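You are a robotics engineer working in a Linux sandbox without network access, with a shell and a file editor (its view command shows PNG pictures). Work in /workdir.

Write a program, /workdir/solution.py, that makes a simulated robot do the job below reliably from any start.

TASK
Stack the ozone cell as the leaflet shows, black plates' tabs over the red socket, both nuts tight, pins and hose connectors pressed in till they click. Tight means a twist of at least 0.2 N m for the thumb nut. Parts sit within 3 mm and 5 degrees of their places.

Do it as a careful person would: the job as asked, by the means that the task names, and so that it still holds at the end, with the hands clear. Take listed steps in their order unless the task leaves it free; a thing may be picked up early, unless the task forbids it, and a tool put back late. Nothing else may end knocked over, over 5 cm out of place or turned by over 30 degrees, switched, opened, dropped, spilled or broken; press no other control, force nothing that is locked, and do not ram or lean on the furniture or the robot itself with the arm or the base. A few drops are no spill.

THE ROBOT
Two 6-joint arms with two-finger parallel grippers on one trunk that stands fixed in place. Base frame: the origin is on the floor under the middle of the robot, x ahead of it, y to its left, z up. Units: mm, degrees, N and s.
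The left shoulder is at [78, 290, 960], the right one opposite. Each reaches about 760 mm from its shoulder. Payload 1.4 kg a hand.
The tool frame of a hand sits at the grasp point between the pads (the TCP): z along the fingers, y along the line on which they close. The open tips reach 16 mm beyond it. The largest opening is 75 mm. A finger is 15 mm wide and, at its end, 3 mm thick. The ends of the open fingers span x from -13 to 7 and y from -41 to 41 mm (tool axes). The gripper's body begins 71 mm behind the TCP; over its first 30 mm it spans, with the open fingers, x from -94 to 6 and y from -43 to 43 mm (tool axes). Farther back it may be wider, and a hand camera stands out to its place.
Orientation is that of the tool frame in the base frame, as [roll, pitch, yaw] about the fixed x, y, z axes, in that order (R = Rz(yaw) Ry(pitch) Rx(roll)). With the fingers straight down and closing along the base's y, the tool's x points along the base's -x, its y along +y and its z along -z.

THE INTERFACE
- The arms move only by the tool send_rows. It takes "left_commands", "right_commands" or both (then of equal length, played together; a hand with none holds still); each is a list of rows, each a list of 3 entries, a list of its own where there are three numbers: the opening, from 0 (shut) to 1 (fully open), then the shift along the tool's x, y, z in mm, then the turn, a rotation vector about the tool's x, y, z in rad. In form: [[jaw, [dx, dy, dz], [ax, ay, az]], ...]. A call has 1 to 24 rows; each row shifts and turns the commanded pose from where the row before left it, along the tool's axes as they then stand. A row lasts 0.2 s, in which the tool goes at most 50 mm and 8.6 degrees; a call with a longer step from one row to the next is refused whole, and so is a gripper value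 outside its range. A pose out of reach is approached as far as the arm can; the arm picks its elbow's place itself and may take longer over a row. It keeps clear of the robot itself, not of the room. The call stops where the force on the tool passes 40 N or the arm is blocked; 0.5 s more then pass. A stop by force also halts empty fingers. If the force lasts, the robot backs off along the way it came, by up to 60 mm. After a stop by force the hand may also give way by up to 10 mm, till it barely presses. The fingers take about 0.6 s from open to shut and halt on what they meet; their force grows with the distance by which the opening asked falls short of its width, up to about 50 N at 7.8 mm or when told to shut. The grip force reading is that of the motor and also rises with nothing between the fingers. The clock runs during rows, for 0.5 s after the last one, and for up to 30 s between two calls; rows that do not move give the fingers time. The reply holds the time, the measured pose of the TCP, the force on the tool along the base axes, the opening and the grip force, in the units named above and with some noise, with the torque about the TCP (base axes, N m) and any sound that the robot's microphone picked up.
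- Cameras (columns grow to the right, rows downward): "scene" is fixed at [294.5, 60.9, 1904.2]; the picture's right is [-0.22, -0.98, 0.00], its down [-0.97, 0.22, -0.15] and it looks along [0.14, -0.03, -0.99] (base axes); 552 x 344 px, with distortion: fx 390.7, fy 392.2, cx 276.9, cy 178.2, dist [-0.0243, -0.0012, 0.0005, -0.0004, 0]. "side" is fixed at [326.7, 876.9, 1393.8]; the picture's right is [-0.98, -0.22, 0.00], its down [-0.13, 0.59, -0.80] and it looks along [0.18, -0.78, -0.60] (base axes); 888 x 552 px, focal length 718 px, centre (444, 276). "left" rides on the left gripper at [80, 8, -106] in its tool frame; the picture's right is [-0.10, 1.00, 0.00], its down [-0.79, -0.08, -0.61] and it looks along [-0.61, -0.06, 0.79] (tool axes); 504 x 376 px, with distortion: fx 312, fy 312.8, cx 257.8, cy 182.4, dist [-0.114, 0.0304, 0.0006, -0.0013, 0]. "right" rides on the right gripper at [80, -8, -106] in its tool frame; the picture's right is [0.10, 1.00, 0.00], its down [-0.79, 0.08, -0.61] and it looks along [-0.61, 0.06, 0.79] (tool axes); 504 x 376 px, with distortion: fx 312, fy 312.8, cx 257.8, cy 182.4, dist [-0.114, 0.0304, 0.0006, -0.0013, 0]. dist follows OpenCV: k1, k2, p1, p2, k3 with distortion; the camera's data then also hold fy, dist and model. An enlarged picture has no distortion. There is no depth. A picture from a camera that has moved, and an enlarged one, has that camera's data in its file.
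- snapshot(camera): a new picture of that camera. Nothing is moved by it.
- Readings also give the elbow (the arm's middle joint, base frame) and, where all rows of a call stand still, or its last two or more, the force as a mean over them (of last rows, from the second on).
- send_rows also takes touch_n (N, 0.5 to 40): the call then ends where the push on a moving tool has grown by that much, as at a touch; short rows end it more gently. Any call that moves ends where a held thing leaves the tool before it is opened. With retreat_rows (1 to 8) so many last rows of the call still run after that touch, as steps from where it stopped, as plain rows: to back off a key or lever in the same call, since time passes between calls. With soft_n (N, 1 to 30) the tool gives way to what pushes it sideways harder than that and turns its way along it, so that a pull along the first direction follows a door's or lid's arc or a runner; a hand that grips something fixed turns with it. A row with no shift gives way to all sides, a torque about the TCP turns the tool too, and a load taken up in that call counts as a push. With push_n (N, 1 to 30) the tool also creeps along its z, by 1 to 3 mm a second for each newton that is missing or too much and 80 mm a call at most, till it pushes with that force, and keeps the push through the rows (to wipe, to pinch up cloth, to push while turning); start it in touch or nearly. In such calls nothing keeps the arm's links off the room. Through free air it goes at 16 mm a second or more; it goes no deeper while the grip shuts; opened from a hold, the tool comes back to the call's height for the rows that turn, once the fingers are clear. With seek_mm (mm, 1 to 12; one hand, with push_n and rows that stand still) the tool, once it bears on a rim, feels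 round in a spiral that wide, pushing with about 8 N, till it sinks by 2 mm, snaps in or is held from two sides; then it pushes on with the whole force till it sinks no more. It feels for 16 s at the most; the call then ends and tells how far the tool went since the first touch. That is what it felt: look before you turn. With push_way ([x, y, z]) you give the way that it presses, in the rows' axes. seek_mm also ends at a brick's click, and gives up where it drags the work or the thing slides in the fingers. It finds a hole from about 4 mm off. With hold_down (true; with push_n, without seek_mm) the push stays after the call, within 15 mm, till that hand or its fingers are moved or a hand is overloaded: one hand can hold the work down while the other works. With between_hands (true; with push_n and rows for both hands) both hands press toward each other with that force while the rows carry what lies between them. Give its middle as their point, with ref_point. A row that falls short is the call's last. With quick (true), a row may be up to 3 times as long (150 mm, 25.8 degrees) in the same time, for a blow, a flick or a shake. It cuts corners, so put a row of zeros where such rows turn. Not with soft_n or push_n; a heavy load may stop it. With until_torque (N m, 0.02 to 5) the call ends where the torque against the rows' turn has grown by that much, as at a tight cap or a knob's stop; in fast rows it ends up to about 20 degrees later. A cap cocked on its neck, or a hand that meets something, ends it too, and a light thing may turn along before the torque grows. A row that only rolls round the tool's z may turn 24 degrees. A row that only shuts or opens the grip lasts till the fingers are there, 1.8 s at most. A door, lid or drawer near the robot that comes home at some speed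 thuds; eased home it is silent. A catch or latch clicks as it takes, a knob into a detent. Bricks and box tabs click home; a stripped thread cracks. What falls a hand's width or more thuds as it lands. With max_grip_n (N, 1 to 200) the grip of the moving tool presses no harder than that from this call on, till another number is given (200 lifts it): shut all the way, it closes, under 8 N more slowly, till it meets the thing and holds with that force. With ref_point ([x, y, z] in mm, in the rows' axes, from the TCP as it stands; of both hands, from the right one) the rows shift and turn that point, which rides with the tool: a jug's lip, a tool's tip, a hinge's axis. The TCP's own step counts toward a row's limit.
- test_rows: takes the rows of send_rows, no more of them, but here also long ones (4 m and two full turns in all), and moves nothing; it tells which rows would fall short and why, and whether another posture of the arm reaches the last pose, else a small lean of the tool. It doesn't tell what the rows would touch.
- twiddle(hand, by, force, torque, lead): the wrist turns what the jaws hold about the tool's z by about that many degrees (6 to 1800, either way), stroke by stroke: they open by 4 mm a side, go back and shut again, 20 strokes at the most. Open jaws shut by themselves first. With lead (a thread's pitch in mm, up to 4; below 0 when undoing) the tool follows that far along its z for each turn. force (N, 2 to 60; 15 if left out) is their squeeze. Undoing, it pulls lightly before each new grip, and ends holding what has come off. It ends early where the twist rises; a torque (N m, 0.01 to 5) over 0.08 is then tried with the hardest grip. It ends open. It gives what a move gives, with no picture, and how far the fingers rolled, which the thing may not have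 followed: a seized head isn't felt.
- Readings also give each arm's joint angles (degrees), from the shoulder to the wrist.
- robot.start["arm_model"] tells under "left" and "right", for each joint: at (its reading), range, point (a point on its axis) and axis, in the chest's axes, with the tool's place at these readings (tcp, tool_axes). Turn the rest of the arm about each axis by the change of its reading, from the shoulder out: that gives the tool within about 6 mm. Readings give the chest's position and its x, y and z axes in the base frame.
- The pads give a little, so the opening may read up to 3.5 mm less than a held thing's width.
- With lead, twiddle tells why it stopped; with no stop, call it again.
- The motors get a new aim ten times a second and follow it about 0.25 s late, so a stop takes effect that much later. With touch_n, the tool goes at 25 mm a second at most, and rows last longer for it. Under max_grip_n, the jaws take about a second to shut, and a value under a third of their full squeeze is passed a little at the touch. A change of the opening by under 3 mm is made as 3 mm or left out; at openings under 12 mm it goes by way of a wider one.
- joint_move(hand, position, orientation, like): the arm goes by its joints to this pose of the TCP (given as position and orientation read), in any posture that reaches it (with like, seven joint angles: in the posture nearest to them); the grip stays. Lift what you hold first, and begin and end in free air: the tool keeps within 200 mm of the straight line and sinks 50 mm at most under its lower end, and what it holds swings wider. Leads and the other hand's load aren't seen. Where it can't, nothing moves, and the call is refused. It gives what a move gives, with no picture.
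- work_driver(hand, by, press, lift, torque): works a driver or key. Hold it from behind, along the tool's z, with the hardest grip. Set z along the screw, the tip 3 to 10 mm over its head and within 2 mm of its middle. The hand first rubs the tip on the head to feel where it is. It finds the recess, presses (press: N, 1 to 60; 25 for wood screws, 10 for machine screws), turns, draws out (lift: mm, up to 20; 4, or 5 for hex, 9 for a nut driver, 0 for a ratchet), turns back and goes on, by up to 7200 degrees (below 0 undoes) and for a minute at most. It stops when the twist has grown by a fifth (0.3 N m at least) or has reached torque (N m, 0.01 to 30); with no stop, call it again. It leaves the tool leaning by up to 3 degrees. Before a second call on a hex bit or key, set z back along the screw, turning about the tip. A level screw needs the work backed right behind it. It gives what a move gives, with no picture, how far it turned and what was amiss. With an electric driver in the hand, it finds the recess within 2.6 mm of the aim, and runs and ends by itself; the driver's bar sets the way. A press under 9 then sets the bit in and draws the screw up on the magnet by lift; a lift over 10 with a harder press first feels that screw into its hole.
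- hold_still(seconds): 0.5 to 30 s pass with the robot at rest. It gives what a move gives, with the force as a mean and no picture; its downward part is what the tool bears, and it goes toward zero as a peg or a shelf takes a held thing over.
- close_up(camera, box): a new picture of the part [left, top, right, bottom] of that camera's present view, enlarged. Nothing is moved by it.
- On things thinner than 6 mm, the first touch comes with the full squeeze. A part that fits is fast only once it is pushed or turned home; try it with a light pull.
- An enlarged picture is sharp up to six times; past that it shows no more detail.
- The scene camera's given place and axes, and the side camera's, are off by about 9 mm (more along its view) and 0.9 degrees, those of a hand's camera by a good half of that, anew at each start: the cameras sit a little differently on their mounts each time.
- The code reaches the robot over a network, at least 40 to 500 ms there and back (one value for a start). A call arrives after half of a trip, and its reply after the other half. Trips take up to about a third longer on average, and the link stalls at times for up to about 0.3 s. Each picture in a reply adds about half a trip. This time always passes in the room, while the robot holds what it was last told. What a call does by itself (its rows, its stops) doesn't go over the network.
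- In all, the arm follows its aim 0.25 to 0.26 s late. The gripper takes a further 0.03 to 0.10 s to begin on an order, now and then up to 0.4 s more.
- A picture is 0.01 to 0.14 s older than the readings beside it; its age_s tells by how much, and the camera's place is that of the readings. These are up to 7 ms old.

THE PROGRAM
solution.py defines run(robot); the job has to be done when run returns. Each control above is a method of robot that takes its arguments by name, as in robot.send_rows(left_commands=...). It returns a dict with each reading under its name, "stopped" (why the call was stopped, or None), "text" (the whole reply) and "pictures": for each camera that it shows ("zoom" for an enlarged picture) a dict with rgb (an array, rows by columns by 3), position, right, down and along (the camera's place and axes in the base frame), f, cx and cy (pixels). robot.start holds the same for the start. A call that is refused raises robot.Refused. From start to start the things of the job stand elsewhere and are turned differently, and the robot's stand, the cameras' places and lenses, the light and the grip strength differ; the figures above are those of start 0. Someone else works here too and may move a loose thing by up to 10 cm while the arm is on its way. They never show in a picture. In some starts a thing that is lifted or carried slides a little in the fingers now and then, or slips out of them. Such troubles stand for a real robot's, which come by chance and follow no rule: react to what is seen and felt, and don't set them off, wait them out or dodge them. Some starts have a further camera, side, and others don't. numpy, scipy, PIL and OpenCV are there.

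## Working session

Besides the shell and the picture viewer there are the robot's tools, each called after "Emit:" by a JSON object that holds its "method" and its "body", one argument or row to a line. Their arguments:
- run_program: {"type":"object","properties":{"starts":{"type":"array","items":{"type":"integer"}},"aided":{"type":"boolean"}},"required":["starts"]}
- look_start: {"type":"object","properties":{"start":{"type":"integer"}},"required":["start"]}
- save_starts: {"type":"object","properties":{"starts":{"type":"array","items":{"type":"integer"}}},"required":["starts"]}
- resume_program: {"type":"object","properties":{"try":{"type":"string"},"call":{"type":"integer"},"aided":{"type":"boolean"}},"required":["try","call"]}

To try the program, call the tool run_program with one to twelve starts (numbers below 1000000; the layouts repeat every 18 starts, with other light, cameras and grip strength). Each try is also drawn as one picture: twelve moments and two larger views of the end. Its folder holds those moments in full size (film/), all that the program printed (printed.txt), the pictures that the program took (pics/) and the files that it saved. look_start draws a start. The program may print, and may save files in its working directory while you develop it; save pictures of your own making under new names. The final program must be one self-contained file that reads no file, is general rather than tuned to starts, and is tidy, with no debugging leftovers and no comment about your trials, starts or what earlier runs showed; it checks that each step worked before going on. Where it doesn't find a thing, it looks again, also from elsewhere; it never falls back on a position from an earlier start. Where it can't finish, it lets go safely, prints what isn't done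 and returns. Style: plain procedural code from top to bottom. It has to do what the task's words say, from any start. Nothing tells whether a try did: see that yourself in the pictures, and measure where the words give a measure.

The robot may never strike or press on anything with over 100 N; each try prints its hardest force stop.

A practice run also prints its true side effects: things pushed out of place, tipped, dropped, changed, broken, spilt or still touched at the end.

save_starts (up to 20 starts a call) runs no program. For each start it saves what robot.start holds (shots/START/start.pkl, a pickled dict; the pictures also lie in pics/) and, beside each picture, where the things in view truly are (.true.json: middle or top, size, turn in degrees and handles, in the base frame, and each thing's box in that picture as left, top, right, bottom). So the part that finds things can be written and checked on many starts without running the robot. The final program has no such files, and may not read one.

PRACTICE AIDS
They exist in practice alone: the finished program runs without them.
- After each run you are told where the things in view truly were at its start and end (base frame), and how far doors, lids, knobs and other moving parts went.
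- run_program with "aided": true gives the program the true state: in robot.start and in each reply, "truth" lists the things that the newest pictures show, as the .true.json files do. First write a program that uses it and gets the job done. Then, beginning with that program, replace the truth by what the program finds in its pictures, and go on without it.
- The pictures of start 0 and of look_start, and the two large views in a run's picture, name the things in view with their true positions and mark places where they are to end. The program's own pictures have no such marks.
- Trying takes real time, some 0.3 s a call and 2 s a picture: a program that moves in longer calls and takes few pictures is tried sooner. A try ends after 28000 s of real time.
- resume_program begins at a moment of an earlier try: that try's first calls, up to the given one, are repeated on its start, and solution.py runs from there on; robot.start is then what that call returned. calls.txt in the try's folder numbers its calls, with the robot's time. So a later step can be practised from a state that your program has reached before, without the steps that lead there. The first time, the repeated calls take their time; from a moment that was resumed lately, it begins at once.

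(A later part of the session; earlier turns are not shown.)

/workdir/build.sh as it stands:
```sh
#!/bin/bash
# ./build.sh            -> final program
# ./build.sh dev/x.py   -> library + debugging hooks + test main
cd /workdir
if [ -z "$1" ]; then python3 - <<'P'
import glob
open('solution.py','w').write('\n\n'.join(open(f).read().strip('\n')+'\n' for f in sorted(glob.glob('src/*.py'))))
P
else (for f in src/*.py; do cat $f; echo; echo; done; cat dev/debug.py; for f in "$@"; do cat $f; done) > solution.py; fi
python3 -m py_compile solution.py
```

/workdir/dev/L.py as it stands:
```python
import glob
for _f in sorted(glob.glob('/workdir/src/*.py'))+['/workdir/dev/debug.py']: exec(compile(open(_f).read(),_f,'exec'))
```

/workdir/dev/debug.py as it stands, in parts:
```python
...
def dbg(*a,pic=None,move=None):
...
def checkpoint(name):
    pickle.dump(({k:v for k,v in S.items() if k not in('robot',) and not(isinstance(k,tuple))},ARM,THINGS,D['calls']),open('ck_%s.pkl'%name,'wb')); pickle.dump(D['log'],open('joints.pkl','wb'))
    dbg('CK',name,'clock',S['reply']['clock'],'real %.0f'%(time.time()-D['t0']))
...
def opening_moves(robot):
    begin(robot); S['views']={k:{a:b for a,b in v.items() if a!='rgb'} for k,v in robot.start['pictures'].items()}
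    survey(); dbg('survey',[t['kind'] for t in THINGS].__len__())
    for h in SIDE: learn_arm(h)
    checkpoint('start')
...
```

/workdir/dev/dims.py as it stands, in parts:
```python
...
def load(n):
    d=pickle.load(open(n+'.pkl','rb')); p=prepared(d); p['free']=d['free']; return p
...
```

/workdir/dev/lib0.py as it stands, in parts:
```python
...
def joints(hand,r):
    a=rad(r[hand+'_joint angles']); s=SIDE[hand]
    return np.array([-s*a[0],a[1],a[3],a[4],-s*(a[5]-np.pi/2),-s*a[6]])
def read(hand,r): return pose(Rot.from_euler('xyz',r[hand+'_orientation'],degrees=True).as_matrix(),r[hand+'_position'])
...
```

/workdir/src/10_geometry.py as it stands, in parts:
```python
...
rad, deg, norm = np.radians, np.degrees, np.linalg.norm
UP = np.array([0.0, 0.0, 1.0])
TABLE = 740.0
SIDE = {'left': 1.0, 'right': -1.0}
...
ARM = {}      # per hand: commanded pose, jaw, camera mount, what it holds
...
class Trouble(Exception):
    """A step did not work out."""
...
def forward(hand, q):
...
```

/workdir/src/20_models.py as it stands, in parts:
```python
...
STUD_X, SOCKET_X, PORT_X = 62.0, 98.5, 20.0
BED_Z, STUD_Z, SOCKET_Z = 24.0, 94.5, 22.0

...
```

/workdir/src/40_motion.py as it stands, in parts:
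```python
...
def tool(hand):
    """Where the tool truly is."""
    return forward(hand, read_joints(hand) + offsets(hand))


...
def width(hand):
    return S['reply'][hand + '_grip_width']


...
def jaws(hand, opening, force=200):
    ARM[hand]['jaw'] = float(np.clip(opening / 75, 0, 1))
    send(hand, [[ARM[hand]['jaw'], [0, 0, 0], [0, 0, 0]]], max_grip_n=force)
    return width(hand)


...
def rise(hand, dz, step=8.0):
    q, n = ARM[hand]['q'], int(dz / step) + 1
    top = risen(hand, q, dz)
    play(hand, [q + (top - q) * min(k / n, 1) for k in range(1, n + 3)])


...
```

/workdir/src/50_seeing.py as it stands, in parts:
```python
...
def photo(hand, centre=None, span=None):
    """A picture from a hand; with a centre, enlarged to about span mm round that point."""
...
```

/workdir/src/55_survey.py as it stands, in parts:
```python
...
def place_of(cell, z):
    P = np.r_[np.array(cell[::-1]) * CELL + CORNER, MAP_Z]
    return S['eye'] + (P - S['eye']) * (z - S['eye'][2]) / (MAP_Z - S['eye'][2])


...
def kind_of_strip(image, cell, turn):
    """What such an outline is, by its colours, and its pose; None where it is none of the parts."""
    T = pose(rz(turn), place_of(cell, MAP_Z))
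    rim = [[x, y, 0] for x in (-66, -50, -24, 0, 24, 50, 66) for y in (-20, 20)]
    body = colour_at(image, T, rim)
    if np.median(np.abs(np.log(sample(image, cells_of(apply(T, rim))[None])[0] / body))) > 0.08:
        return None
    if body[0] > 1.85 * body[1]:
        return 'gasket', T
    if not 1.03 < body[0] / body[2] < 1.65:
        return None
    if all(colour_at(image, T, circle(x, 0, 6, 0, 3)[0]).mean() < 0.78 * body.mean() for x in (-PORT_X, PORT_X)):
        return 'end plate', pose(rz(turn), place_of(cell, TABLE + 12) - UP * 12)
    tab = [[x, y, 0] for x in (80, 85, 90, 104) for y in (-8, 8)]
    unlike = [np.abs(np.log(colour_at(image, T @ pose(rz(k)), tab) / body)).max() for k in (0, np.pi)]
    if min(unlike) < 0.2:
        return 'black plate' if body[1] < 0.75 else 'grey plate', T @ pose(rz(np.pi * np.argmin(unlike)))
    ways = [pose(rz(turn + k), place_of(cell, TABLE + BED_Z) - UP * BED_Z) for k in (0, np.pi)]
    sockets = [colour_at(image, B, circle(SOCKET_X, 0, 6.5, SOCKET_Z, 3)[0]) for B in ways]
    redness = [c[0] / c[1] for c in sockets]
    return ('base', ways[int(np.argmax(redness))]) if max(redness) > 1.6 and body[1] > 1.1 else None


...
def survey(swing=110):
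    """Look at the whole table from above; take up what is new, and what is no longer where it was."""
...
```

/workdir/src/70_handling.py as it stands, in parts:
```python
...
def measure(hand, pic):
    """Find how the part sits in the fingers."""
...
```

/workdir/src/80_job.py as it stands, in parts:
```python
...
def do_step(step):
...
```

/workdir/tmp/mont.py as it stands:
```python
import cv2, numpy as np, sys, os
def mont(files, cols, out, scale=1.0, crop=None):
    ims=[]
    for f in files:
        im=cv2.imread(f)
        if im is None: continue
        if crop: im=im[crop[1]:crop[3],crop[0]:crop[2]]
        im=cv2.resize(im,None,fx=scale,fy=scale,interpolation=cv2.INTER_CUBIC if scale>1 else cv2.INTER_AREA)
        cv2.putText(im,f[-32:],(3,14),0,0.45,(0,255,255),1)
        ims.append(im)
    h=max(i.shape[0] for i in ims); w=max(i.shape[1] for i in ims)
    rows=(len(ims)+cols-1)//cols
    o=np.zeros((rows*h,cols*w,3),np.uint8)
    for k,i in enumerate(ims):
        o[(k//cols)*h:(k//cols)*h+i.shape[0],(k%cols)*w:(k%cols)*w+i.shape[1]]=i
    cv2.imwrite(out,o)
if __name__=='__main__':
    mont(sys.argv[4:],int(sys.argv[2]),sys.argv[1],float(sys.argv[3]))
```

```bash
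cd /workdir && cat src/70_handling.py src/80_job.py dev/debug.py dev/m1.py
```

```text
# ---------------------------------------------------------------- getting about

def travel(hand, q):
    """Go to these joints, rising on the way as far as it takes to pass over everything."""
    arm, maps = ARM[hand], height_maps()
    P, tips = hand_points(hand, width(hand))
    if arm['held'] is not None:
        load = apply(arm['held']['grip'], points_of(arm['held']['shape']))
        P, tips = np.r_[P, load], np.r_[tips, np.ones(len(load), bool)]
    heights = np.array([forward(hand, end)[2, 3] for end in (arm['q'], q)])
    for lift in (0, 20, 40, 60, 80, 100, 130, 160, 200, 250):
        up, over = (risen(hand, end, dz) for end, dz in zip((arm['q'], q), np.maximum(heights.min() + lift - heights, 0)))
        way = np.linspace(up, over, int(deg(np.abs(over - up).max()) / 1.5) + 2)
        if headroom(maps, np.array([forward(hand, step + offsets(hand)) for step in way]), P, tips & False)[1].min() > 6:
            break
    path = []
    for a, b in ((arm['q'], up), (over, q)):
        path.append([*np.linspace(a, b, int(norm((forward(hand, a) - forward(hand, b))[:3, 3]) / 22) + 2)[1:], b])
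    play(hand, path[0] + [over] + path[1] + [q])


def park(hand, swing=75):
    """Fold an arm away to its side."""
    q = rad([swing * SIDE[hand], -5, 105, 80, 0, 0])
    if np.abs(ARM[hand]['q'] - q).max() > 0.01:
        travel(hand, q)


def use(hand):
    if ARM[OTHER[hand]]['q'][0] * SIDE[OTHER[hand]] < rad(70):
        park(OTHER[hand])


def viewpoints(hand, target, distance=230):
    """Tool poses from which the hand's camera has the target in full view, the easiest first."""
    maps, way = height_maps(), bearing(hand, target)
    sight = ARM[hand]['mount'][:3, :3] @ unit(np.array([0, -0.15, 1]))
    Ts = []
    for lean in range(0, 61, 15):
        for roll in range(-90, 91, 30):
            R = downward(way + rad(roll), rad(lean), way)
            if (R @ sight)[2] < -0.55:
                Ts.append(pose(R, target - R @ (ARM[hand]['mount'][:3, 3] + sight * distance)))
    Ts = np.array(Ts)
    cost = strain(hand, Ts) + 40 * (Ts[:, :3, :3] @ sight)[:, 2]
    cost[headroom(maps, Ts, *hand_points(hand, 75))[1] < 25] = np.inf
    return [Ts[i] for i in np.argsort(cost) if np.isfinite(cost[i])]


def learn_arm(hand):
    """Look at the rack and the base from several sides, which tells how the arm truly lies."""
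    use(hand)
    jaws(hand, 75)
    base = things('base')[0]['T']
    rack = min(things('rack'), key=lambda r: reach_to(hand, r['T'][:3, 3]))['T']
    targets = [apply(rack, [0, 0, 17]), apply(rack, [0, 0, 17]), apply(base, [0, 0, 30]), apply(base, [0, 0, 30])]
    found, last = 0, None
    for k, target in enumerate(targets):
        views = viewpoints(hand, target, 280 if k == 0 else 230)[:8]
        if not views:
            continue
        last = views[0] if k % 2 == 0 else min(views, key=lambda T: T[:3, 0] @ last[:3, 0])
        travel(hand, joints_for(hand, last))
        pic = photo(hand)
        if found or get_bearings(pic):
            found += len(observe_all(pic))
        dbg('learn', hand, found, deg(offsets(hand)), pic=pic)
    if not found:
        raise Trouble(f'the {hand} camera finds none of the parts')
    ARM[hand]['learnt'] = True


# ---------------------------------------------------------------- taking a part

def look_at(hand, thing):
    """Find a resting thing from where the hand is."""
    pic = photo(hand)
    observe_all(pic, but=thing)
    if thing['kind'] not in FLAT:
        pic = photo(hand, middle_of(thing['kind'], thing['T']), 110)
    found = observe(pic, thing, 0.5)
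    if not found:
        set_pose(thing, thing['T'], 8, 6)
        found = observe(pic, thing, 0.65)
    dbg('look', thing['kind'], S['last fit'][1:], thing['T'][:3, 3], pic=pic)
    if not found:
        thing['state'] = 'lost'
        raise Trouble(f'the {thing["kind"]} is not where it was')


def squeezed(thing, hand):
    """A held part's shape; the fingers squash a gasket that they take across its width."""
    if thing['kind'] != 'gasket' or abs(thing['grip'][1, 1]) < 0.7:
        return thing['shape']
    k = min(1.0, (width(hand) + 1) / 52)
    return [box(-75, 75, -26 * k, 26 * k, 0, 5), frame(-46, 46, -16 * k, 16 * k, 5),
            ring(STUD_X, 0, 2 + 2 * k, 5), ring(-STUD_X, 0, 2 + 2 * k, 5)]


def measure(hand, pic):
    """Find how the part sits in the fingers."""
    thing, mount = ARM[hand]['held'], ARM[hand]['mount']
    pic['screens'] = []
    shape, grip, best = squeezed(thing, hand), thing['grip'], (0.0,)
    axes = np.kron(np.eye(2), grip[:3, :3])
    for loose in (1, 4):
        prior = axes.T @ np.diag(1 / np.square([1.5 * loose, 0.7, 1.5 * loose, 0.03, 0.04 * loose, 0.02])) @ axes
        T, share, count, _ = fit(pic, shape, inv(mount) @ grip, prior, spans=(6 * loose, 4 * loose, 6, 4, 3, 2, 1.5, 1.5))
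        best = max(best, (share, mount @ T), key=lambda b: b[0])
        if share > 0.75:
            break
    dbg('held', thing['kind'], best[0], count, twist(inv(grip) @ best[-1]) * [1, 1, 1, 57, 57, 57] if best[0] else '', width(hand))
    if best[0] > 0.45:
        thing['grip'] = best[1]
    thing['T'] = tool(hand) @ thing['grip']
    return best[0] > 0.45


def lower_onto(hand, T, height, points, tolerance=1.5):
    """Bring the tool down to T from so high over it; gives how far above T it ends."""
    hover(hand, raised(T, height - 3), 3, points, tolerance, tries=4)
    line(hand, T, 3)
    for _ in range(3):
        short = tool(hand)[2, 3] - T[2, 3]
        if short < 0.8 or short > 6:
            break
        sink(hand, short + 0.3, 1)
    return tool(hand)[2, 3] - T[2, 3]


def take(thing, move):
    hand, g = move['hand'], move['grip']
    arm = ARM[hand]
    use(hand)
    jaws(hand, g['opening'])
    top = apply(thing['T'], points_of(thing['shape']))[:, 2].max()
    tips = np.concatenate([finger(PAD[:2], side, g['opening']) for side in (-1, 1)])
    height = top - apply(thing['T'] @ g['G'], tips)[:, 2].min() + 4
    travel(hand, risen(hand, joints_for(hand, thing['T'] @ g['G']), height + 25))
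    look_at(hand, thing)
    T = thing['T'] @ g['G']
    short = lower_onto(hand, T, height, tips)
    dbg('down', short, (tool(hand) - T)[:3, 3], S['reply'][hand + '_force'])
    if short > 3:
        raise Trouble(f'the fingers do not get down beside the {thing["kind"]}')
    grip = inv(tool(hand)) @ thing['T']
    held = jaws(hand, 0)
    if not g['across'] * (0.55 if thing['kind'] == 'gasket' else 0.7) < held < g['across'] + 3:
        raise Trouble(f'the fingers missed the {thing["kind"]}')
    grip[1, 3] = inv(g['G'])[1, 3] * min(1.0, held / g['across'] if thing['kind'] == 'gasket' and g['across'] > 40 else 1.0)
    thing.update(grip=grip, state='held', across=held)
    arm['held'] = thing
    rise(hand, 12, 3)
    rise(hand, 35 if thing['kind'].endswith('pin') else 20)
    still_held(hand)


def still_held(hand):
    if width(hand) < 0.7 * ARM[hand]['held']['across']:
        raise Trouble(f'the {ARM[hand]["held"]["kind"]} has slipped out')


def let_go(hand, opening, T, state):
    """Open the fingers; the part is expected to come to rest at T."""
    thing = ARM[hand]['held']
    jaws(hand, opening)
    set_pose(thing, T, 1.0 if state == 'set' else 4.0, 1.0 if state == 'set' else 4.0)
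    thing['state'], ARM[hand]['held'] = state, None


def same_way(kind, T, like):
    """Of the poses that are all one for this part, that nearest to the pose like."""
    return max(T @ turns_of(kind), key=lambda U: np.trace(U[:3, :3].T @ like[:3, :3]))


def lay_down(move):
    hand, g = move['hand'], move['grip']
    thing = ARM[hand]['held']
    T = raised(move['spot']['T'] @ move['turned'], move['drop'] + 0.5)
    travel(hand, risen(hand, joints_for(hand, T), 30))
    still_held(hand)
    measure(hand, photo(hand))
    place = same_way(thing['kind'], move['spot']['T'], T @ thing['grip'])
    T = raised(T, raised(place, move['drop'] + 0.5)[2, 3] - (T @ thing['grip'])[2, 3])
    lower_onto(hand, T, 14, np.zeros((1, 3)), 2.5)
    lying = tool(hand) @ thing['grip']
    let_go(hand, g['opening'], pose(place[:3, :3], np.r_[lying[:2, 3], place[2, 3]]), 'loose')
    rise(hand, 30, 5)


def drag(thing, move):
    """Hook the fingertips behind a flat part and draw it nearer."""
    hand = move['hand']
    use(hand)
    jaws(hand, move['opening'])
    travel(hand, risen(hand, joints_for(hand, thing['T'] @ move['hook']), 45))
    look_at(hand, thing)
    T = thing['T'] @ move['hook']
    hover(hand, T, 12, np.zeros((1, 3)), 2.0, tries=4)
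    sink(hand, tool(hand)[2, 3] - T[2, 3])
    length = norm(move['shift']) + 8
    for d in np.linspace(0, length, int(length / 22) + 2)[1:]:
        goal = shifted(T, unit(move['shift']) * d)
        line(hand, goal, 4, 0)
        dbg('drag', d, (tool(hand) - goal)[:3, 3], S['reply'][hand + '_force'])
        ARM[hand]['trim'] = ARM[hand]['trim'] + swung(hand, ARM[hand]['q'], 0.7 * (goal - tool(hand))[2, 3]) - ARM[hand]['q']
    line(hand, shifted(aim(hand), UP * 6 - unit(move['shift']) * 8), 4, 0)
    rise(hand, 30)
    set_pose(thing, shifted(thing['T'], move['shift']), 5, 4)


# ---------------------------------------------------------------- putting parts over the studs

def look_at_base(hand, small=False):
    """One picture for the base and for the part in the fingers."""
    pic = photo(hand)
    held = measure(hand, pic)
    seen = observe_all(pic)
    dbg('base', [t['kind'] for t in seen], S['last fit'][1:], deg(offsets(hand)), pic=pic)
    return held


def over_the_studs(move, goal_now):
    """Lower the held part over one stud or both, trying round about where it does not go on."""
    hand = move['hand']
    thing = ARM[hand]['held']
    kind = thing['kind']
    holes_at = np.array([[-STUD_X, 0, 0], [STUD_X, 0, 0]] if kind in FLAT else [[0.0, 0, 0]])
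    like = goal_now()['T'] @ move['turned'] @ thing['grip']

    def tool_at(z, dx=0.0, dy=0.0, turn=0.0):
        B, T = things('base')[0]['T'], same_way(kind, goal_now()['T'], like)
        T = shifted(T, B[:3, :3] @ [dx, dy, z - (inv(B) @ T)[2, 3]])
        return T @ pose(rz(turn)) @ inv(thing['grip'])

    def height():
        return (inv(things('base')[0]['T']) @ tool(hand) @ thing['grip'])[2, 3]

    aside = [tool_at(STUD_Z + 18, 0, dy) for dy in (50, -50)] if kind in FLAT else []
    aside = [T for T in aside if np.isfinite(strain(hand, T))][:1] + [tool_at(STUD_Z + 18)]
    travel(hand, joints_for(hand, aside[0]))
    hover(hand, aside[0], 0, np.zeros((1, 3)), 99, tries=1)
    still_held(hand)
    look_at_base(hand)
    step = 1.9 if kind in FLAT else 1.2
    for k, (dx, dy) in enumerate([(0, 0), (0, 0)] + [heading(a)[:2] * step for a in rad([0, 120, 240, 180, 300, 60])]):
        miss = hover(hand, tool_at(STUD_Z, dx, dy), 7, apply(thing['grip'], holes_at), 0.5)
        sink(hand, height() - STUD_Z + 13)
        dbg('land', k, miss, (inv(things('base')[0]['T']) @ tool(hand) @ thing['grip'])[:3, 3], S['reply'][hand + '_force'], width(hand))
        if height() < STUD_Z - 6:
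            break
        look_at_base(hand)
        dbg('  at', (inv(things('base')[0]['T']) @ tool(hand) @ thing['grip'])[:3, 3])
        play(hand, [swung(hand, ARM[hand]['q'], 20)] * 2, pace=0.3)
    else:
        raise Trouble(f'the {kind} does not go over the studs')
    level = (inv(things('base')[0]['T']) @ goal_now()['T'])[2, 3]
    line(hand, tool_at(level + move['drop'] + 1), 4)
    dbg('low', level, height(), S['reply'][hand + '_force'], width(hand))
    let_go(hand, move['grip']['opening'], same_way(kind, goal_now()['T'], like), 'set')
    rise(hand, 40)
    pic = photo(hand)
    observe_all(pic)
    set_pose(thing, thing['T'], 1.5, 1.5, np.r_[4, rad([3, 3])])
    share = observe(pic, thing)
    dbg('set', share, twist(inv(goal_now()['T']) @ thing['T']) * [1, 1, 1, 57, 57, 57], pic=pic)
# ---------------------------------------------------------------- the job

STEPS = ([(kind, 0) for kind in ['gasket', 'black plate', 'gasket', 'grey plate'] * 2 + ['gasket', 'end plate']]
         + [('bush', 1), ('bush', -1), ('nut', 1), ('nut', -1), ('red pin', 1), ('black pin', -1),
            ('connector', 1), ('connector', -1)])


def level_for(step):
    return BED_Z + sum(THICK.get(kind, 0) for kind, _ in STEPS[:step])


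def choose(step):
    """Which part to use for a step, and its first move. One that lies in front of the next plate goes first."""
    kind, slot = STEPS[step]
    following = [k for k, _ in STEPS[step + 1:] if k in FLAT[1:3]][:1] if kind in FLAT else []
    options = []
    for thing in things(kind, state='loose'):
        cost, move = best_move(thing, goal_of(kind, slot, level_for(step)))
        in_front = any(norm((t['T'] - thing['T'])[:2, 3]) < 100 for t in things(*following, state='loose'))
        options.append((cost - 100 * in_front - 200 * (thing is S.get('in work')), thing, move))
    if not options or np.isinf(min(o[0] for o in options)):
        raise Trouble(f'no {kind} can be reached')
    return min(options, key=lambda o: o[0])[1:]


def do_step(step):
    kind, slot = STEPS[step]
    for _ in range(6):
        thing, move = choose(step)
        S['in work'] = thing
        dbg('move', step, kind, thing['T'][:3, 3], move=(thing, move))
        if 'hook' in move:
            drag(thing, move)
            continue
        take(thing, move)
        if not move['final']:
            lay_down(move)
            continue
        return seat(move, kind, slot, step)


def seat(move, kind, slot, step):
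    over_the_studs(move, lambda: goal_of(kind, slot, level_for(step)))
import pickle, time, traceback
np.set_printoptions(precision=1,suppress=True,linewidth=200)
D={'calls':0,'n':0,'t0':time.time(),'log':[]}
def draw(pic,items,k=1):
    im=cv2.resize(pic['rgb'][:,:,::-1],None,fx=k,fy=k,interpolation=cv2.INTER_CUBIC)
    for shape,T,col in items:
        P,uv,n=edge_points(pic,shape,T,6)
        for u in (uv+.5)*k-.5: cv2.circle(im,(int(u[0]*16),int(u[1]*16)),8,col,-1,cv2.LINE_AA,4)
    return im
def desc(thing,m):
    if 'hook' in m:
        T=thing['T']@m['hook']; return '%s-drag%d(l%d,o%d)'%(m['hand'][0],norm(m['shift']),deg(np.arccos(-T[2,2])),m['opening'])
    T=thing['T']@m['grip']['G']; U=m['spot']['T']@m['turned']; f=lambda T:'%d/%d'%(round(deg(np.arcsin(-T[2,0]))),round(deg(np.arcsin(T[2,1]))))
    return '%s[w%d %s>%s d%d]%s'%(m['hand'][0],m['grip']['across'],f(T),f(U),m['drop'],'' if m['final'] else '@%d,%d,%d'%tuple(m['spot']['T'][:3,3]))
def fmt(a):
    if isinstance(a,(float,np.floating)): return '%.2f'%a if abs(a)<10 else '%.1f'%a
    if isinstance(a,(tuple,list)): return '('+' '.join(map(fmt,a))+')'
    return ' '.join(str(a).split()).replace('[ ','[')
def dbg(*a,pic=None,move=None):
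    s=' '.join(map(fmt,a))
    if move: s+=' '+desc(*move)
    if pic is not None:
        name='p%03d'%D['calls']; s+=' <%s>'%name
        d={k:v for k,v in pic.items() if isinstance(k,str) and k not in('gx','gy','screens')}
        d['C']=camera_of(pic)[0]; back=inv(d['C']); items=[]
        for t in THINGS:
            if t['state']=='held' and 'hand' in pic and ARM[pic['hand']]['held'] is t: items.append((squeezed(t,pic['hand']),inv(ARM[pic['hand']]['mount'])@t['grip'],(0,255,255),t['kind']))
            elif t['state'] in('loose','set','lost'): items.append((t['shape'],back@t['T'],(0,255,0),t['kind']))
        d['things']=[(i[3],i[1]) for i in items]; pic['screens']=[]
        if 'hand' in pic: d['mount']=ARM[pic['hand']]['mount']
        pickle.dump(d,open(name+'.pkl','wb')); cv2.imwrite(name+'.jpg',draw(pic,[i[:3] for i in items],1.5))
    open('log.txt','a').write('%d %s\n'%(D['calls'],s))
_call,_call_camera=call,call_camera
def call(name,**a):
    D['calls']+=1; r=_call(name,**a)
    for h in SIDE:
        if h+'_commands' in a and 'trim' in ARM[h]: D['log'].append((D['calls'],h,ARM[h]['q'].copy(),ARM[h]['trim'].copy(),ARM[h]['way'].copy(),ARM[h]['push'].copy(),read_joints(h),r[h+'_force'],r[h+'_moment'],r[h+'_grip_width'],ARM[h]['held'] is not None))
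    x=[l for l in r['text'].split('\n') if l.strip() and not l.startswith(('left','right','chest','clock'))]
    if x or r['stopped']: dbg('  TEXT',' / '.join(x)[:260])
    return r
def call_camera(name,**a):
    D['calls']+=1; return _call_camera(name,**a)
def checkpoint(name):
    pickle.dump(({k:v for k,v in S.items() if k not in('robot',) and not(isinstance(k,tuple))},ARM,THINGS,D['calls']),open('ck_%s.pkl'%name,'wb')); pickle.dump(D['log'],open('joints.pkl','wb'))
    dbg('CK',name,'clock',S['reply']['clock'],'real %.0f'%(time.time()-D['t0']))
def restore(robot,path):
    s,a,t,D['calls']=pickle.load(open('/workdir/runs/'+path+'.pkl','rb')); S.clear(); S.update(s,robot=robot); ARM.clear(); ARM.update(a); THINGS[:]=t
    for x in THINGS: x['shape']=SHAPE[x['kind']]
def side(name,P,half=60,cam='side'):
    sd=S['views'][cam]; u,v=pixels(sd,apply(inv(given_pose(sd)),np.array(P,float)))
    p=call_camera('close_up',camera=cam,box=[int(u-half*1.6),int(v-half),int(u+half*1.6),int(v+half)]); cv2.imwrite(name+'.jpg',p['rgb'][:,:,::-1])
def opening_moves(robot):
    begin(robot); S['views']={k:{a:b for a,b in v.items() if a!='rgb'} for k,v in robot.start['pictures'].items()}
    survey(); dbg('survey',[t['kind'] for t in THINGS].__len__())
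    for h in SIDE: learn_arm(h)
    checkpoint('start')
def guarded(f):
    def run(robot):
        try: f(robot)
        except Exception: dbg('EXC',traceback.format_exc()[-700:]); checkpoint('exc'); print('EXC')
    return run
@guarded
def run(robot):
    opening_moves(robot)
    for step in range(3):
        do_step(step); checkpoint(str(step))
```

```bash
cd /workdir && ./build.sh dev/m1.py
```

```text
(no output)
```

Emit:
{"method": "run_program", "body": {
  "starts": [9]
}}

```text
start 9: the program ran to its end; ended at 179 s after 74 calls; force stops 0; side effects: none; picture: runs/019_start9/film.png
truly, at the start (base frame, mm): cell gasket middle [356.0, 327.0, 759.0], turned -94.0 degrees; anode plate middle [523.0, 332.0, 758.0], turned -94.0 degrees; cell gasket middle [439.0, 321.0, 759.0], turned -94.0 degrees; cathode plate middle [606.0, 326.0, 758.0], turned -94.0 degrees; cell gasket middle [383.0, -248.0, 759.0], turned -91.0 degrees; anode plate middle [632.0, -234.0, 758.0], turned -91.0 degrees; cell gasket middle [466.0, -249.0, 759.0], turned -91.0 degrees; cathode plate middle [549.0, -233.0, 758.0], turned -91.0 degrees; cell gasket middle [650.0, -49.0, 759.0], turned -95.0 degrees; end plate middle [614.0, 126.0, 749.0], turned -90.0 degrees; spacer bush middle [408.0, -93.0, 745.0], turned 67.0 degrees; spacer bush middle [411.0, 146.0, 745.0], turned 102.0 degrees; thumb nut middle [336.0, 136.0, 748.0], turned -175.0 degrees; hose connector middle [383.0, -454.0, 748.0], turned 147.0 degrees; red terminal pin middle [494.0, -399.0, 787.0], turned -176.0 degrees; thumb nut middle [376.0, 50.0, 748.0], turned 90.0 degrees
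truly, at the end (base frame, mm): cell gasket middle [356.0, 327.0, 759.0], turned -94.0 degrees; anode plate middle [523.0, 333.0, 758.0], turned -95.0 degrees; cell gasket middle [500.0, 40.0, 770.0], turned -90.0 degrees; cathode plate middle [605.0, 326.0, 758.0], turned -94.0 degrees; cell gasket middle [383.0, -248.0, 759.0], turned -91.0 degrees; anode plate middle [632.0, -234.0, 758.0], turned -91.0 degrees; cell gasket middle [466.0, -249.0, 759.0], turned -91.0 degrees; cathode plate middle [549.0, -233.0, 758.0], turned -91.0 degrees; cell gasket middle [650.0, -49.0, 759.0], turned -95.0 degrees; end plate middle [614.0, 126.0, 749.0], turned -90.0 degrees; spacer bush middle [408.0, -93.0, 745.0], turned 67.0 degrees; spacer bush middle [411.0, 146.0, 745.0], turned 102.0 degrees; thumb nut middle [336.0, 136.0, 748.0], turned -175.0 degrees; hose connector middle [383.0, -454.0, 748.0], turned 147.0 degrees; red terminal pin middle [494.0, -399.0, 787.0], turned -176.0 degrees; thumb nut middle [376.0, 50.0, 748.0], turned 90.0 degrees
EXC
```

```bash
cd /workdir && cat runs/019_start9/log.txt; ls runs/019_start9
```

```text
9 survey 23
14 learn left 4 [-0.8 -1. 0.6 -5.4 0.4 -0.9] <p014>
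17 learn left 7 [-0.7 -1.1 0.7 -5.8 0.4 -0.8] <p017>
20 learn left 10 [-0.8 -0.4 0.1 -5.6 -0.2 -0.9] <p020>
23 learn left 14 [-1. -0.8 0.8 -6.2 0.1 -0.6] <p023>
29 learn right 4 [-1.8 1.8 -3.3 3. 0.9 -2.2] <p029>
32 learn right 9 [-2. 2. -3.7 3.4 0.8 -2.2] <p032>
34 learn right 12 [-2.6 1.7 -2.8 3.2 0.9 -3.1] <p034>
37 learn right 17 [-2.3 1.5 -2.6 3.3 1.1 -2.9] <p037>
37 CK start clock 87.4 real 53
37 move 0 gasket [460. 305.3 757.1] l[w52 -10/0>-10/0 d5]
42 look gasket (1.00 228 0.35) [461.6 304.7 757. ] <p042>
44 down -2.93 [-4.1 -0.1 -2.9] (-0.60 -0.10 1.80)
50 held gasket 0.81 223 [0. -0.9 0.2 1.1 -1.2 0.8] 36.5
50 base (base end plate nut nut) (0.94 66 0.40) [-2.3 -1.1 0.9 -5.9 0.3 -0.7] <p050>
53 land 0 0.56 [-0.9 -0. 100.2] (-3.50 0.80 5.50) 36.5
54 held gasket 0.78 230 [1.7 0.1 -0.5 0.1 1.3 0. ] 36.5
54 base (end plate bush nut nut) (0.88 56 1.29) [-2.2 -0.9 0.8 -5.7 0.3 -0.9] <p054>
54 at [2.5 0.1 98.5]
61 land 1 0.60 [0.1 0.7 80.8] (-1.90 1.30 0.20) 50.1
62 low 24.0 35.0 (0.00 0.80 3.60) 50.9
65 set 0.99 [-0.2 -0.2 2.2 0.8 -0.3 -0.4] <p065>
65 CK 0 clock 162.1 real 121
65 move 1 black plate [545.1 294.8 756.8] l[w52 -10/0>-10/0 d7]
68 look black plate (0.78 338 2.18) [545.5 294.8 756.8] <p068>
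71 down -1.21 [-0.3 -0.2 -1.2] (-1.30 -0.50 0.20)
74 TEXT stopped in row 5 (left hand): the held thing left the tool; the commanded pose is now the measured one
74 EXC , line 1570, in take rise(hand, 35 if thing['kind'].endswith('pin') else 20) ~~~~^^^^^^^^^^^^^^^^^^^^^^^^^^^^^^^^^^^^^^^^^^^^^^^^^^^ File "solution.py", line 574, in rise play(hand, [q + (top - q) * min(k / n, 1) for k in range(1, n + 3)]) ~~~~^^^^^^^^^^^^^^^^^^^^^^^^^^^^^^^^^^^^^^^^^^^^^^^^^^^^^^^^^^^^^^^^ File "solution.py", line 532, in play send(hand, rows[i:i + 24], **options) ~~~~^^^^^^^^^^^^^^^^^^^^^^^^^^^^^^^^^ File "solution.py", line 539, in send raise Trouble(f'the {hand} arm was stopped: {stopped}') <run_path>.Trouble: the left arm was stopped: stopped in row 5 (left hand): the held thing left the tool; the commanded pose is now the measured one
74 CK exc clock 178.8 real 130
calls.txt
ck_0.pkl
ck_exc.pkl
ck_start.pkl
film
film.png
joints.pkl
log.txt
p014.jpg
p014.pkl
p017.jpg
p017.pkl
p020.jpg
p020.pkl
p023.jpg
p023.pkl
p029.jpg
p029.pkl
p032.jpg
p032.pkl
p034.jpg
p034.pkl
p037.jpg
p037.pkl
p042.jpg
p042.pkl
p050.jpg
p050.pkl
p054.jpg
p054.pkl
p065.jpg
p065.pkl
p068.jpg
p068.pkl
pics
printed.txt
solution.py
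```

```bash
cd /workdir && python3 tmp/mont.py tmp/a.png 3 0.62 runs/019_start9/p0{42,50,54,65,68}.jpg && cat runs/019_start9/calls.txt | tail -42 | cut -c1-150
```

```text
33 79.5 s send_rows
34 79.7 s snapshot
35 85.4 s send_rows
36 87.4 s send_rows
37 87.5 s snapshot
38 93.7 s send_rows
39 95.7 s send_rows
40 96.7 s send_rows
41 100.8 s send_rows
42 100.9 s snapshot
43 105.2 s send_rows
44 107.0 s send_rows
45 108.5 s send_rows
46 110.5 s send_rows
47 112.2 s send_rows
48 115.6 s send_rows
49 119.4 s send_rows
50 119.5 s snapshot
51 124.8 s send_rows
52 128.7 s send_rows
53 131.5 s send_rows
54 131.6 s snapshot
55 133.1 s send_rows
56 137.1 s send_rows
57 140.9 s send_rows
58 144.7 s send_rows
59 148.6 s send_rows
60 152.4 s send_rows
61 155.4 s send_rows
62 158.8 s send_rows
63 159.9 s send_rows
64 162.1 s send_rows
65 162.2 s snapshot
66 163.7 s send_rows
67 166.5 s send_rows
68 166.6 s snapshot
69 170.8 s send_rows
70 172.5 s send_rows
71 173.9 s send_rows
72 175.4 s send_rows
73 177.4 s send_rows
74 178.8 s send_rows
```

View /workdir/tmp/a.png

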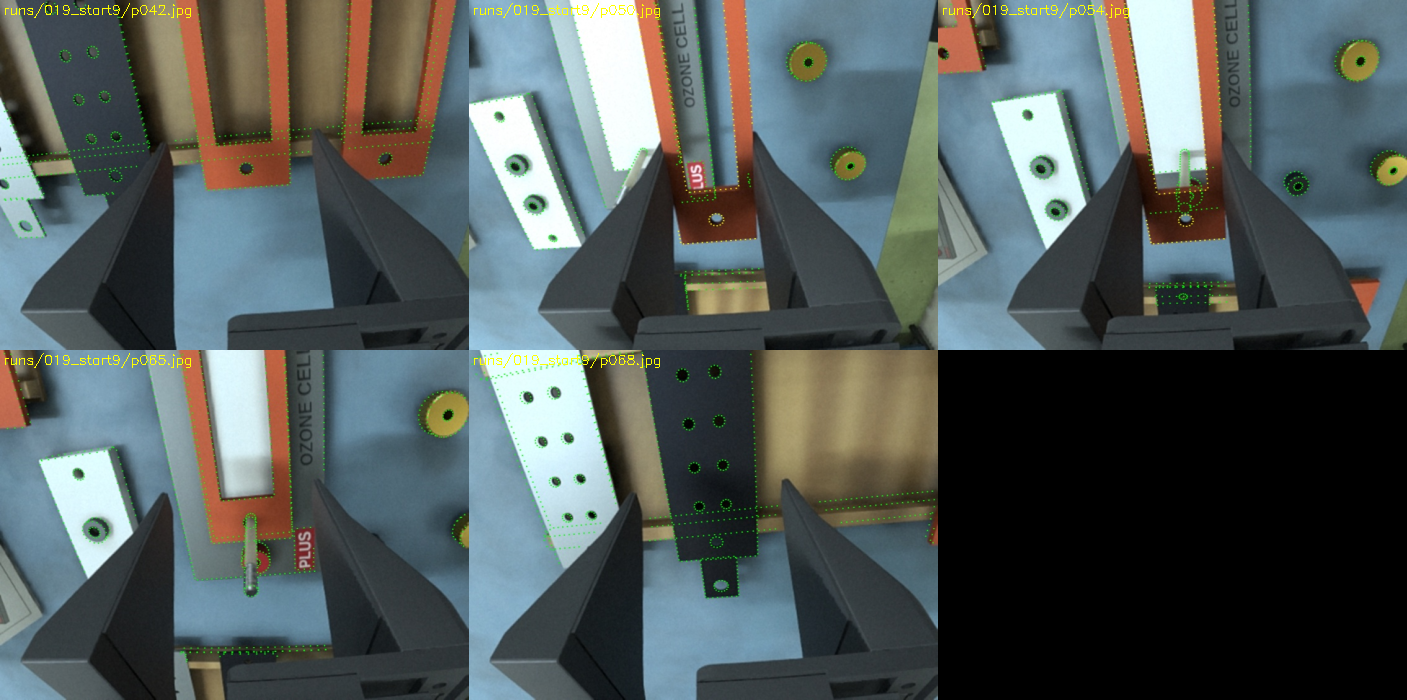

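```bash
cd /workdir && cat > tmp/jl.py <<'E'
import sys,pickle; sys.path.insert(0,'dev')
from L import *
L=pickle.load(open('runs/%s/joints.pkl'%sys.argv[1],'rb')); a,b=int(sys.argv[2]),int(sys.argv[3])
np.set_printoptions(precision=2,suppress=True,linewidth=220)
for c,h,q,trim,way,push,rd,f,m,w,held in L:
    if a<=c<=b: print(c,h[0],'lag',deg(q-rd),'trim',deg(trim),'way',way.round(0).astype(int),'d',(forward(h,rd)-forward(h,q))[:3,3].round(1),'F',f,'M',m,w)
E
python3 tmp/jl.py 019_start9 38 75; ls runs/019_start9/film
```

```text
38 r lag [-26.21 -12.43  10.2    6.43  -0.26 -21.56] trim [0. 0. 0. 0. 0. 0.] way [-1 -1  1  1  1 -1] d [145.1  -5.1 -13.4] F [2.0, -1.5, 1.4] M [-0.03, -0.01, -0.06] 75.0
39 r lag [ 0.22  0.38  0.05 -0.33 -0.4  -0.08] trim [0. 0. 0. 0. 0. 0.] way [-1 -1  1  1  1 -1] d [-2.2  0.9  1.7] F [1.1, -1.1, 0.5] M [0.01, 0.01, 0.01] 75.0
40 l lag [-0.47  0.5   0.45 -0.25  0.4  -0.17] trim [0. 0. 0. 0. 0. 0.] way [ 1 -1 -1  1 -1  1] d [-2.8  1.1  3.5] F [0.8, 0.6, -0.4] M [0.01, -0.01, 0.0] 65.0
41 l lag [-0.03 -0.26  0.26  0.08 -0.21 -0.11] trim [0. 0. 0. 0. 0. 0.] way [-1  1 -1 -1  1 -1] d [ 1.2  0.  -0.7] F [-1.8, 0.0, 1.1] M [-0.01, 0.0, -0.01] 65.0
43 l lag [-0.11 -0.11 -0.36  0.28 -0.05 -0.17] trim [0. 0. 0. 0. 0. 0.] way [ 1  1  1 -1  1  1] d [-1.6  0.2 -1.9] F [0.4, -0.6, 0.7] M [0.01, 0.03, 0.02] 65.0
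44 l lag [-0.16 -0.28 -0.39 -0.14 -0.06 -0.23] trim [0. 0. 0. 0. 0. 0.] way [ 1  1  1 -1  1  1] d [-4.  -0.2 -2.6] F [-0.6, -0.1, 1.8] M [0.01, -0.01, 0.0] 65.0
45 l lag [-0.22 -0.29 -0.38 -0.07 -0.4  -0.31] trim [0. 0. 0. 0. 0. 0.] way [ 1  1  1 -1  1  1] d [-3.5 -0.6 -2.3] F [-1.2, -1.4, 0.4] M [0.01, -0.01, 0.0] 36.7
46 l lag [-0.22 -0.02  0.14 -0.18 -0.23 -0.36] trim [0. 0. 0. 0. 0. 0.] way [ 1 -1 -1  1  1  1] d [-0.1  0.9  0.8] F [0.1, -0.3, -1.1] M [0.01, -0.08, 0.02] 36.6
47 l lag [-0.18 -0.06  0.1  -0.27 -0.18 -0.25] trim [0. 0. 0. 0. 0. 0.] way [ 1 -1 -1  1  1  1] d [-0.7  0.6  0.4] F [0.0, 0.4, -0.9] M [0.03, -0.03, 0.02] 36.6
48 l lag [ 0.18 -0.36 -0.27  0.22 -0.22 -0.22] trim [0. 0. 0. 0. 0. 0.] way [-1  1  1 -1  1 -1] d [-2.1 -1.3 -3.5] F [0.5, -0.4, 0.4] M [-0.02, 0.01, 0.01] 36.6
49 l lag [-0.01 -0.13 -0.53  0.25  0.18  0.03] trim [0. 0. 0. 0. 0. 0.] way [ 1  1  1 -1  1  1] d [-1.6  1.3 -3.4] F [-0.7, 0.0, 0.1] M [0.01, 0.0, 0.01] 36.5
51 l lag [-0.11  0.02 -0.47  0.25 -0.03  0.01] trim [0. 0. 0. 0. 0. 0.] way [ 1  1  1 -1  1  1] d [-0.7  1.1 -1.9] F [-0.6, -0.8, 2.3] M [0.1, 0.0, 0.01] 36.5
52 l lag [-0.01  0.12 -0.58  0.38 -0.01  0.14] trim [-0.11  0.02 -0.47  0.25 -0.03  0.01] way [ 1  1  1 -1  1  1] d [-0.8  0.3 -1.6] F [-0.7, 0.2, 0.1] M [0.01, -0.01, 0.01] 36.5
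53 l lag [-0.19  1.69  0.23 -0.38 -0.87 -0.2 ] trim [-0.11  0.02 -0.47  0.25 -0.03  0.01] way [ 1  1  1 -1  1  1] d [ 3.  -1.8 15.9] F [-3.5, 0.8, 5.5] M [0.21, -0.05, 0.05] 36.5
55 l lag [-0.13 -0.11 -0.41  0.18 -0.63 -0.15] trim [-0.11  0.02 -0.47  0.25 -0.03  0.01] way [ 1 -1  1 -1  1  1] d [-1.5 -0.2 -1.9] F [2.0, -1.0, -1.0] M [-0.05, 0.04, -0.01] 36.5
56 l lag [ 0.11 -0.41  0.21 -0.34  0.28 -0.08] trim [-0.11  0.02 -0.47  0.25 -0.03  0.01] way [ 1  1  1 -1  1  1] d [-1.4  0.2 -2.8] F [-1.5, -0.7, 0.7] M [0.02, 0.0, 0.01] 36.5
57 l lag [-0.22  0.16 -0.11  0.29 -0.28 -0.12] trim [ 0.   -0.4  -0.26 -0.08  0.25 -0.06] way [ 1  1  1 -1  1  1] d [1.5 0.6 1.3] F [-1.3, -0.3, 0.5] M [0.04, 0.01, 0.04] 36.5
58 l lag [ 0.12  0.14 -0.39  0.33  0.13  0.31] trim [-0.13 -0.3  -0.32  0.09  0.08 -0.13] way [ 1  1  1 -1  1  1] d [-0.3 -0.6 -0.7] F [-0.6, 0.7, 0.7] M [0.01, 0.02, -0.01] 36.5
59 l lag [-0.09  0.25 -0.61  0.39 -0.09  0.17] trim [-0.05 -0.21 -0.56  0.29  0.16  0.05] way [ 1  1  1 -1  1  1] d [-0.3  0.7 -0.5] F [0.1, -0.2, 0.7] M [0.01, -0.01, 0.04] 36.4
60 l lag [-0.02  0.15 -0.    0.16 -0.09 -0.02] trim [-0.11 -0.06 -0.93  0.52  0.11  0.15] way [ 1  1  1 -1  1  1] d [ 0.9 -0.4  1.4] F [0.7, 0.2, 0.7] M [0.03, 0.01, 0.02] 36.4
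61 l lag [-0.17 -0.18  0.28  0.47 -0.58 -0.04] trim [-0.11 -0.06 -0.93  0.52  0.11  0.15] way [ 1  1  1 -1  1  1] d [ 2.9 -1.1  0.5] F [-1.9, 1.3, 0.2] M [-0.01, 0.0, 0.06] 50.1
62 l lag [-0.25 -0.    0.9  -0.96 -0.75 -0.28] trim [-0.11 -0.06 -0.93  0.52  0.11  0.15] way [ 1  1  1 -1  1  1] d [ 1.1 -0.3  4.7] F [0.0, 0.8, 3.6] M [0.03, 0.07, -0.04] 50.9
63 l lag [-0.22  0.04  0.67 -0.48 -0.67 -0.19] trim [-0.11 -0.06 -0.93  0.52  0.11  0.15] way [ 1  1  1 -1  1  1] d [ 1.9 -0.6  4. ] F [0.7, -0.4, 1.9] M [0.03, 0.04, 0.0] 64.9
64 l lag [-0.22  0.44  0.17  0.02 -0.64 -0.23] trim [-0.11 -0.06 -0.93  0.52  0.11  0.15] way [ 1 -1 -1  1  1  1] d [ 2.1 -0.6  5.2] F [-0.6, -0.1, -1.5] M [-0.03, -0.02, 0.01] 64.9
66 l lag [-0.22  0.42  0.24 -0.02 -0.64 -0.23] trim [-0.11 -0.06 -0.93  0.52  0.11  0.15] way [ 1 -1 -1  1  1  1] d [ 2.2 -0.6  5.3] F [0.4, -0.1, -0.8] M [-0.01, 0.02, -0.01] 64.9
67 l lag [-0.24  0.29  0.47 -0.33  0.23 -0.17] trim [-0.11 -0.06 -0.93  0.52  0.11  0.15] way [ 1  1 -1  1 -1  1] d [1.2 2.9 4. ] F [-3.1, -0.9, 0.4] M [0.0, 0.01, 0.02] 64.9
69 l lag [ 0.1  -0.13  0.75 -0.43  0.09 -0.3 ] trim [-0.11 -0.06 -0.93  0.52  0.11  0.15] way [ 1  1  1 -1  1  1] d [ 1.4 -0.2  1.9] F [-0.1, -1.6, 0.5] M [0.02, 0.02, 0.0] 64.9
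70 l lag [ 0.06 -0.04  0.49 -0.32  0.01 -0.32] trim [-0.11 -0.06 -0.93  0.52  0.11  0.15] way [ 1  1  1 -1  1  1] d [ 0.9 -0.2  1.7] F [-0.7, 0.4, 0.1] M [0.03, 0.02, 0.02] 64.9
71 l lag [ 0.03 -0.07  0.34 -0.19 -0.   -0.32] trim [-0.11 -0.06 -0.93  0.52  0.11  0.15] way [ 1  1  1 -1  1  1] d [ 0.5 -0.1  0.8] F [-1.3, -0.5, 0.2] M [0.01, 0.01, 0.03] 64.9
72 l lag [ 0.02  0.02  0.13  0.06 -0.14 -0.41] trim [-0.11 -0.06 -0.93  0.52  0.11  0.15] way [ 1  1  1 -1  1  1] d [ 0.8 -0.3  0.8] F [0.5, -0.3, 2.3] M [0.15, -0.02, -0.02] 51.1
73 l lag [-0.06 -0.09  1.23 -0.67 -0.21 -0.54] trim [-0.11 -0.06 -0.93  0.52  0.11  0.15] way [ 1 -1 -1  1  1  1] d [2.8 0.6 4.4] F [1.6, 0.9, -1.7] M [-0.02, 0.0, 0.0] 51.1
74 l lag [-0.07  0.09  1.71 -1.33 -0.21 -0.55] trim [-0.11 -0.06 -0.93  0.52  0.11  0.15] way [ 1 -1 -1  1  1  1] d [2.6 0.7 8.1] F [0.6, -0.6, -0.3] M [-0.01, -0.02, 0.04] 9.2
00_0s.png
01_10s.png
02_22s.png
03_43s.png
04_59s.png
05_74s.png
06_85s.png
07_101s.png
08_116s.png
09_141s.png
10_159s.png
11_179s.png
```

View /workdir/runs/019_start9/film.png

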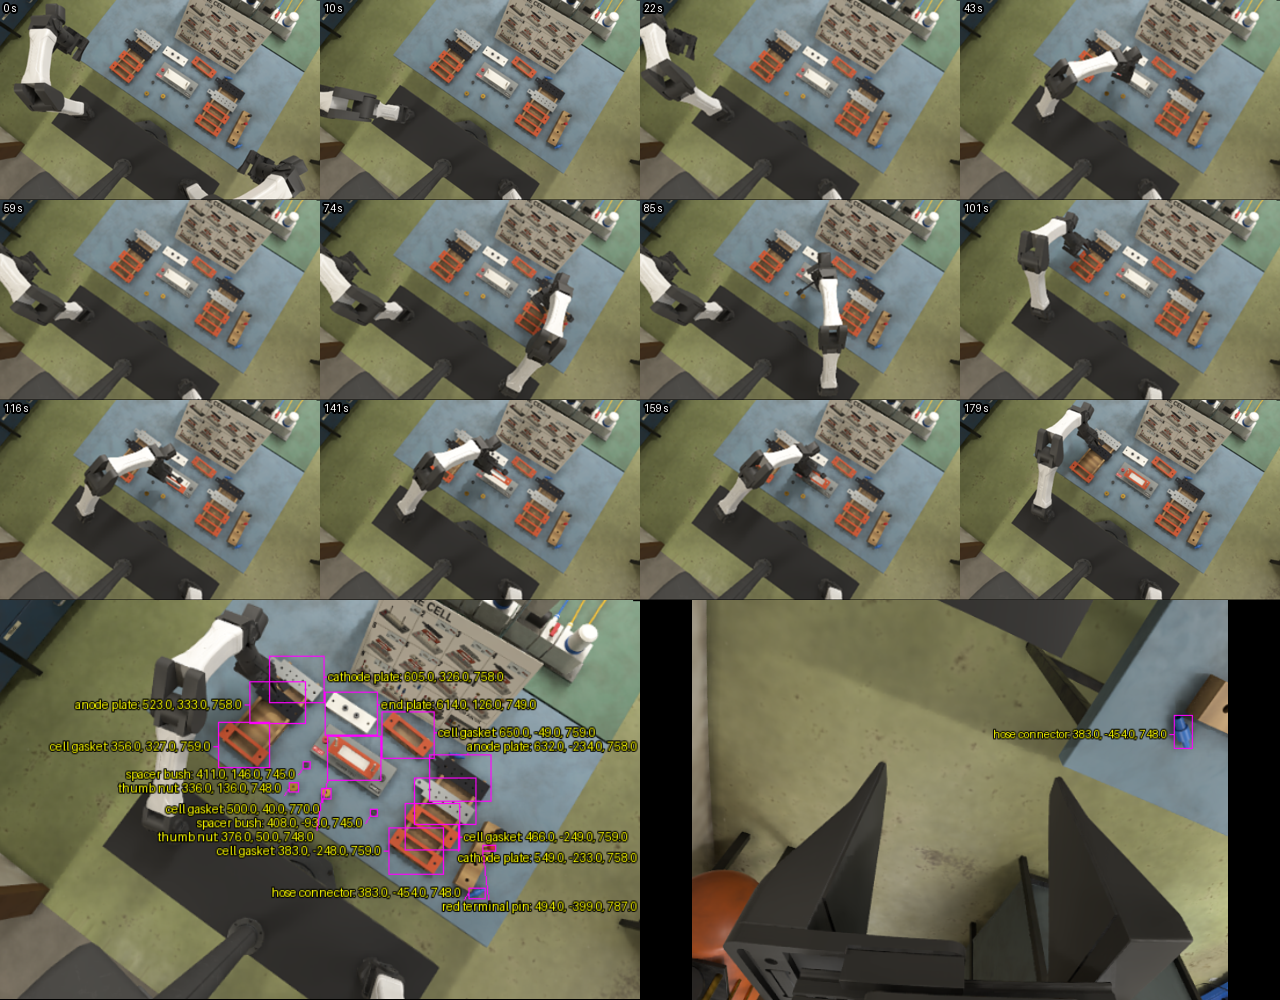

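```bash
cd /workdir
python3 - <<'E'
import re
def sub(f,a,b,n=1):
    s=open(f).read(); assert a in s,(f,a); open(f,'w').write(s.replace(a,b) if n==0 else s.replace(a,b,n))
sub('src/20_models.py',"BED_Z, STUD_Z, SOCKET_Z = 24.0, 94.5, 22.0","FEET, BED_Z, STUD_Z, SOCKET_Z = 4.0, 24.0, 94.5, 22.0")
sub('src/55_survey.py',"place_of(cell, TABLE + BED_Z) - UP * BED_Z","place_of(cell, TABLE + FEET + BED_Z) - UP * BED_Z")
sub('src/70_handling.py',"""    rise(hand, 12, 3)
""","""    rise(hand, 12, 3)
    measure(hand, photo(hand))
    dbg('lifted', pic=photo(hand))
""")
s=open('src/80_job.py').read()
s+='''

def recover():
    """After a mishap: get the hands clear and look at everything again."""
    for hand, arm in ARM.items():
        thing = arm['held']
        if thing is not None:
            thing.update(T=tool(hand) @ thing['grip'], state='lost')
            arm['held'] = None
        if arm['q'][0] * SIDE[hand] < rad(70):
            jaws(hand, max(width(hand) + 12, 30))
            rise(hand, 60)
    survey()


def attempt(step):
    for _ in range(4):
        try:
            return do_step(step)
        except Trouble as trouble:
            dbg('TROUBLE', trouble)
            recover()
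    raise Trouble('gave up')
'''
open('src/80_job.py','w').write(s)
E
cat > dev/m1.py <<'E'
@guarded
def run(robot):
    opening_moves(robot)
    for step in range(6):
        attempt(step); checkpoint(str(step))
E
./build.sh dev/m1.py
```

```text
(no output)
```

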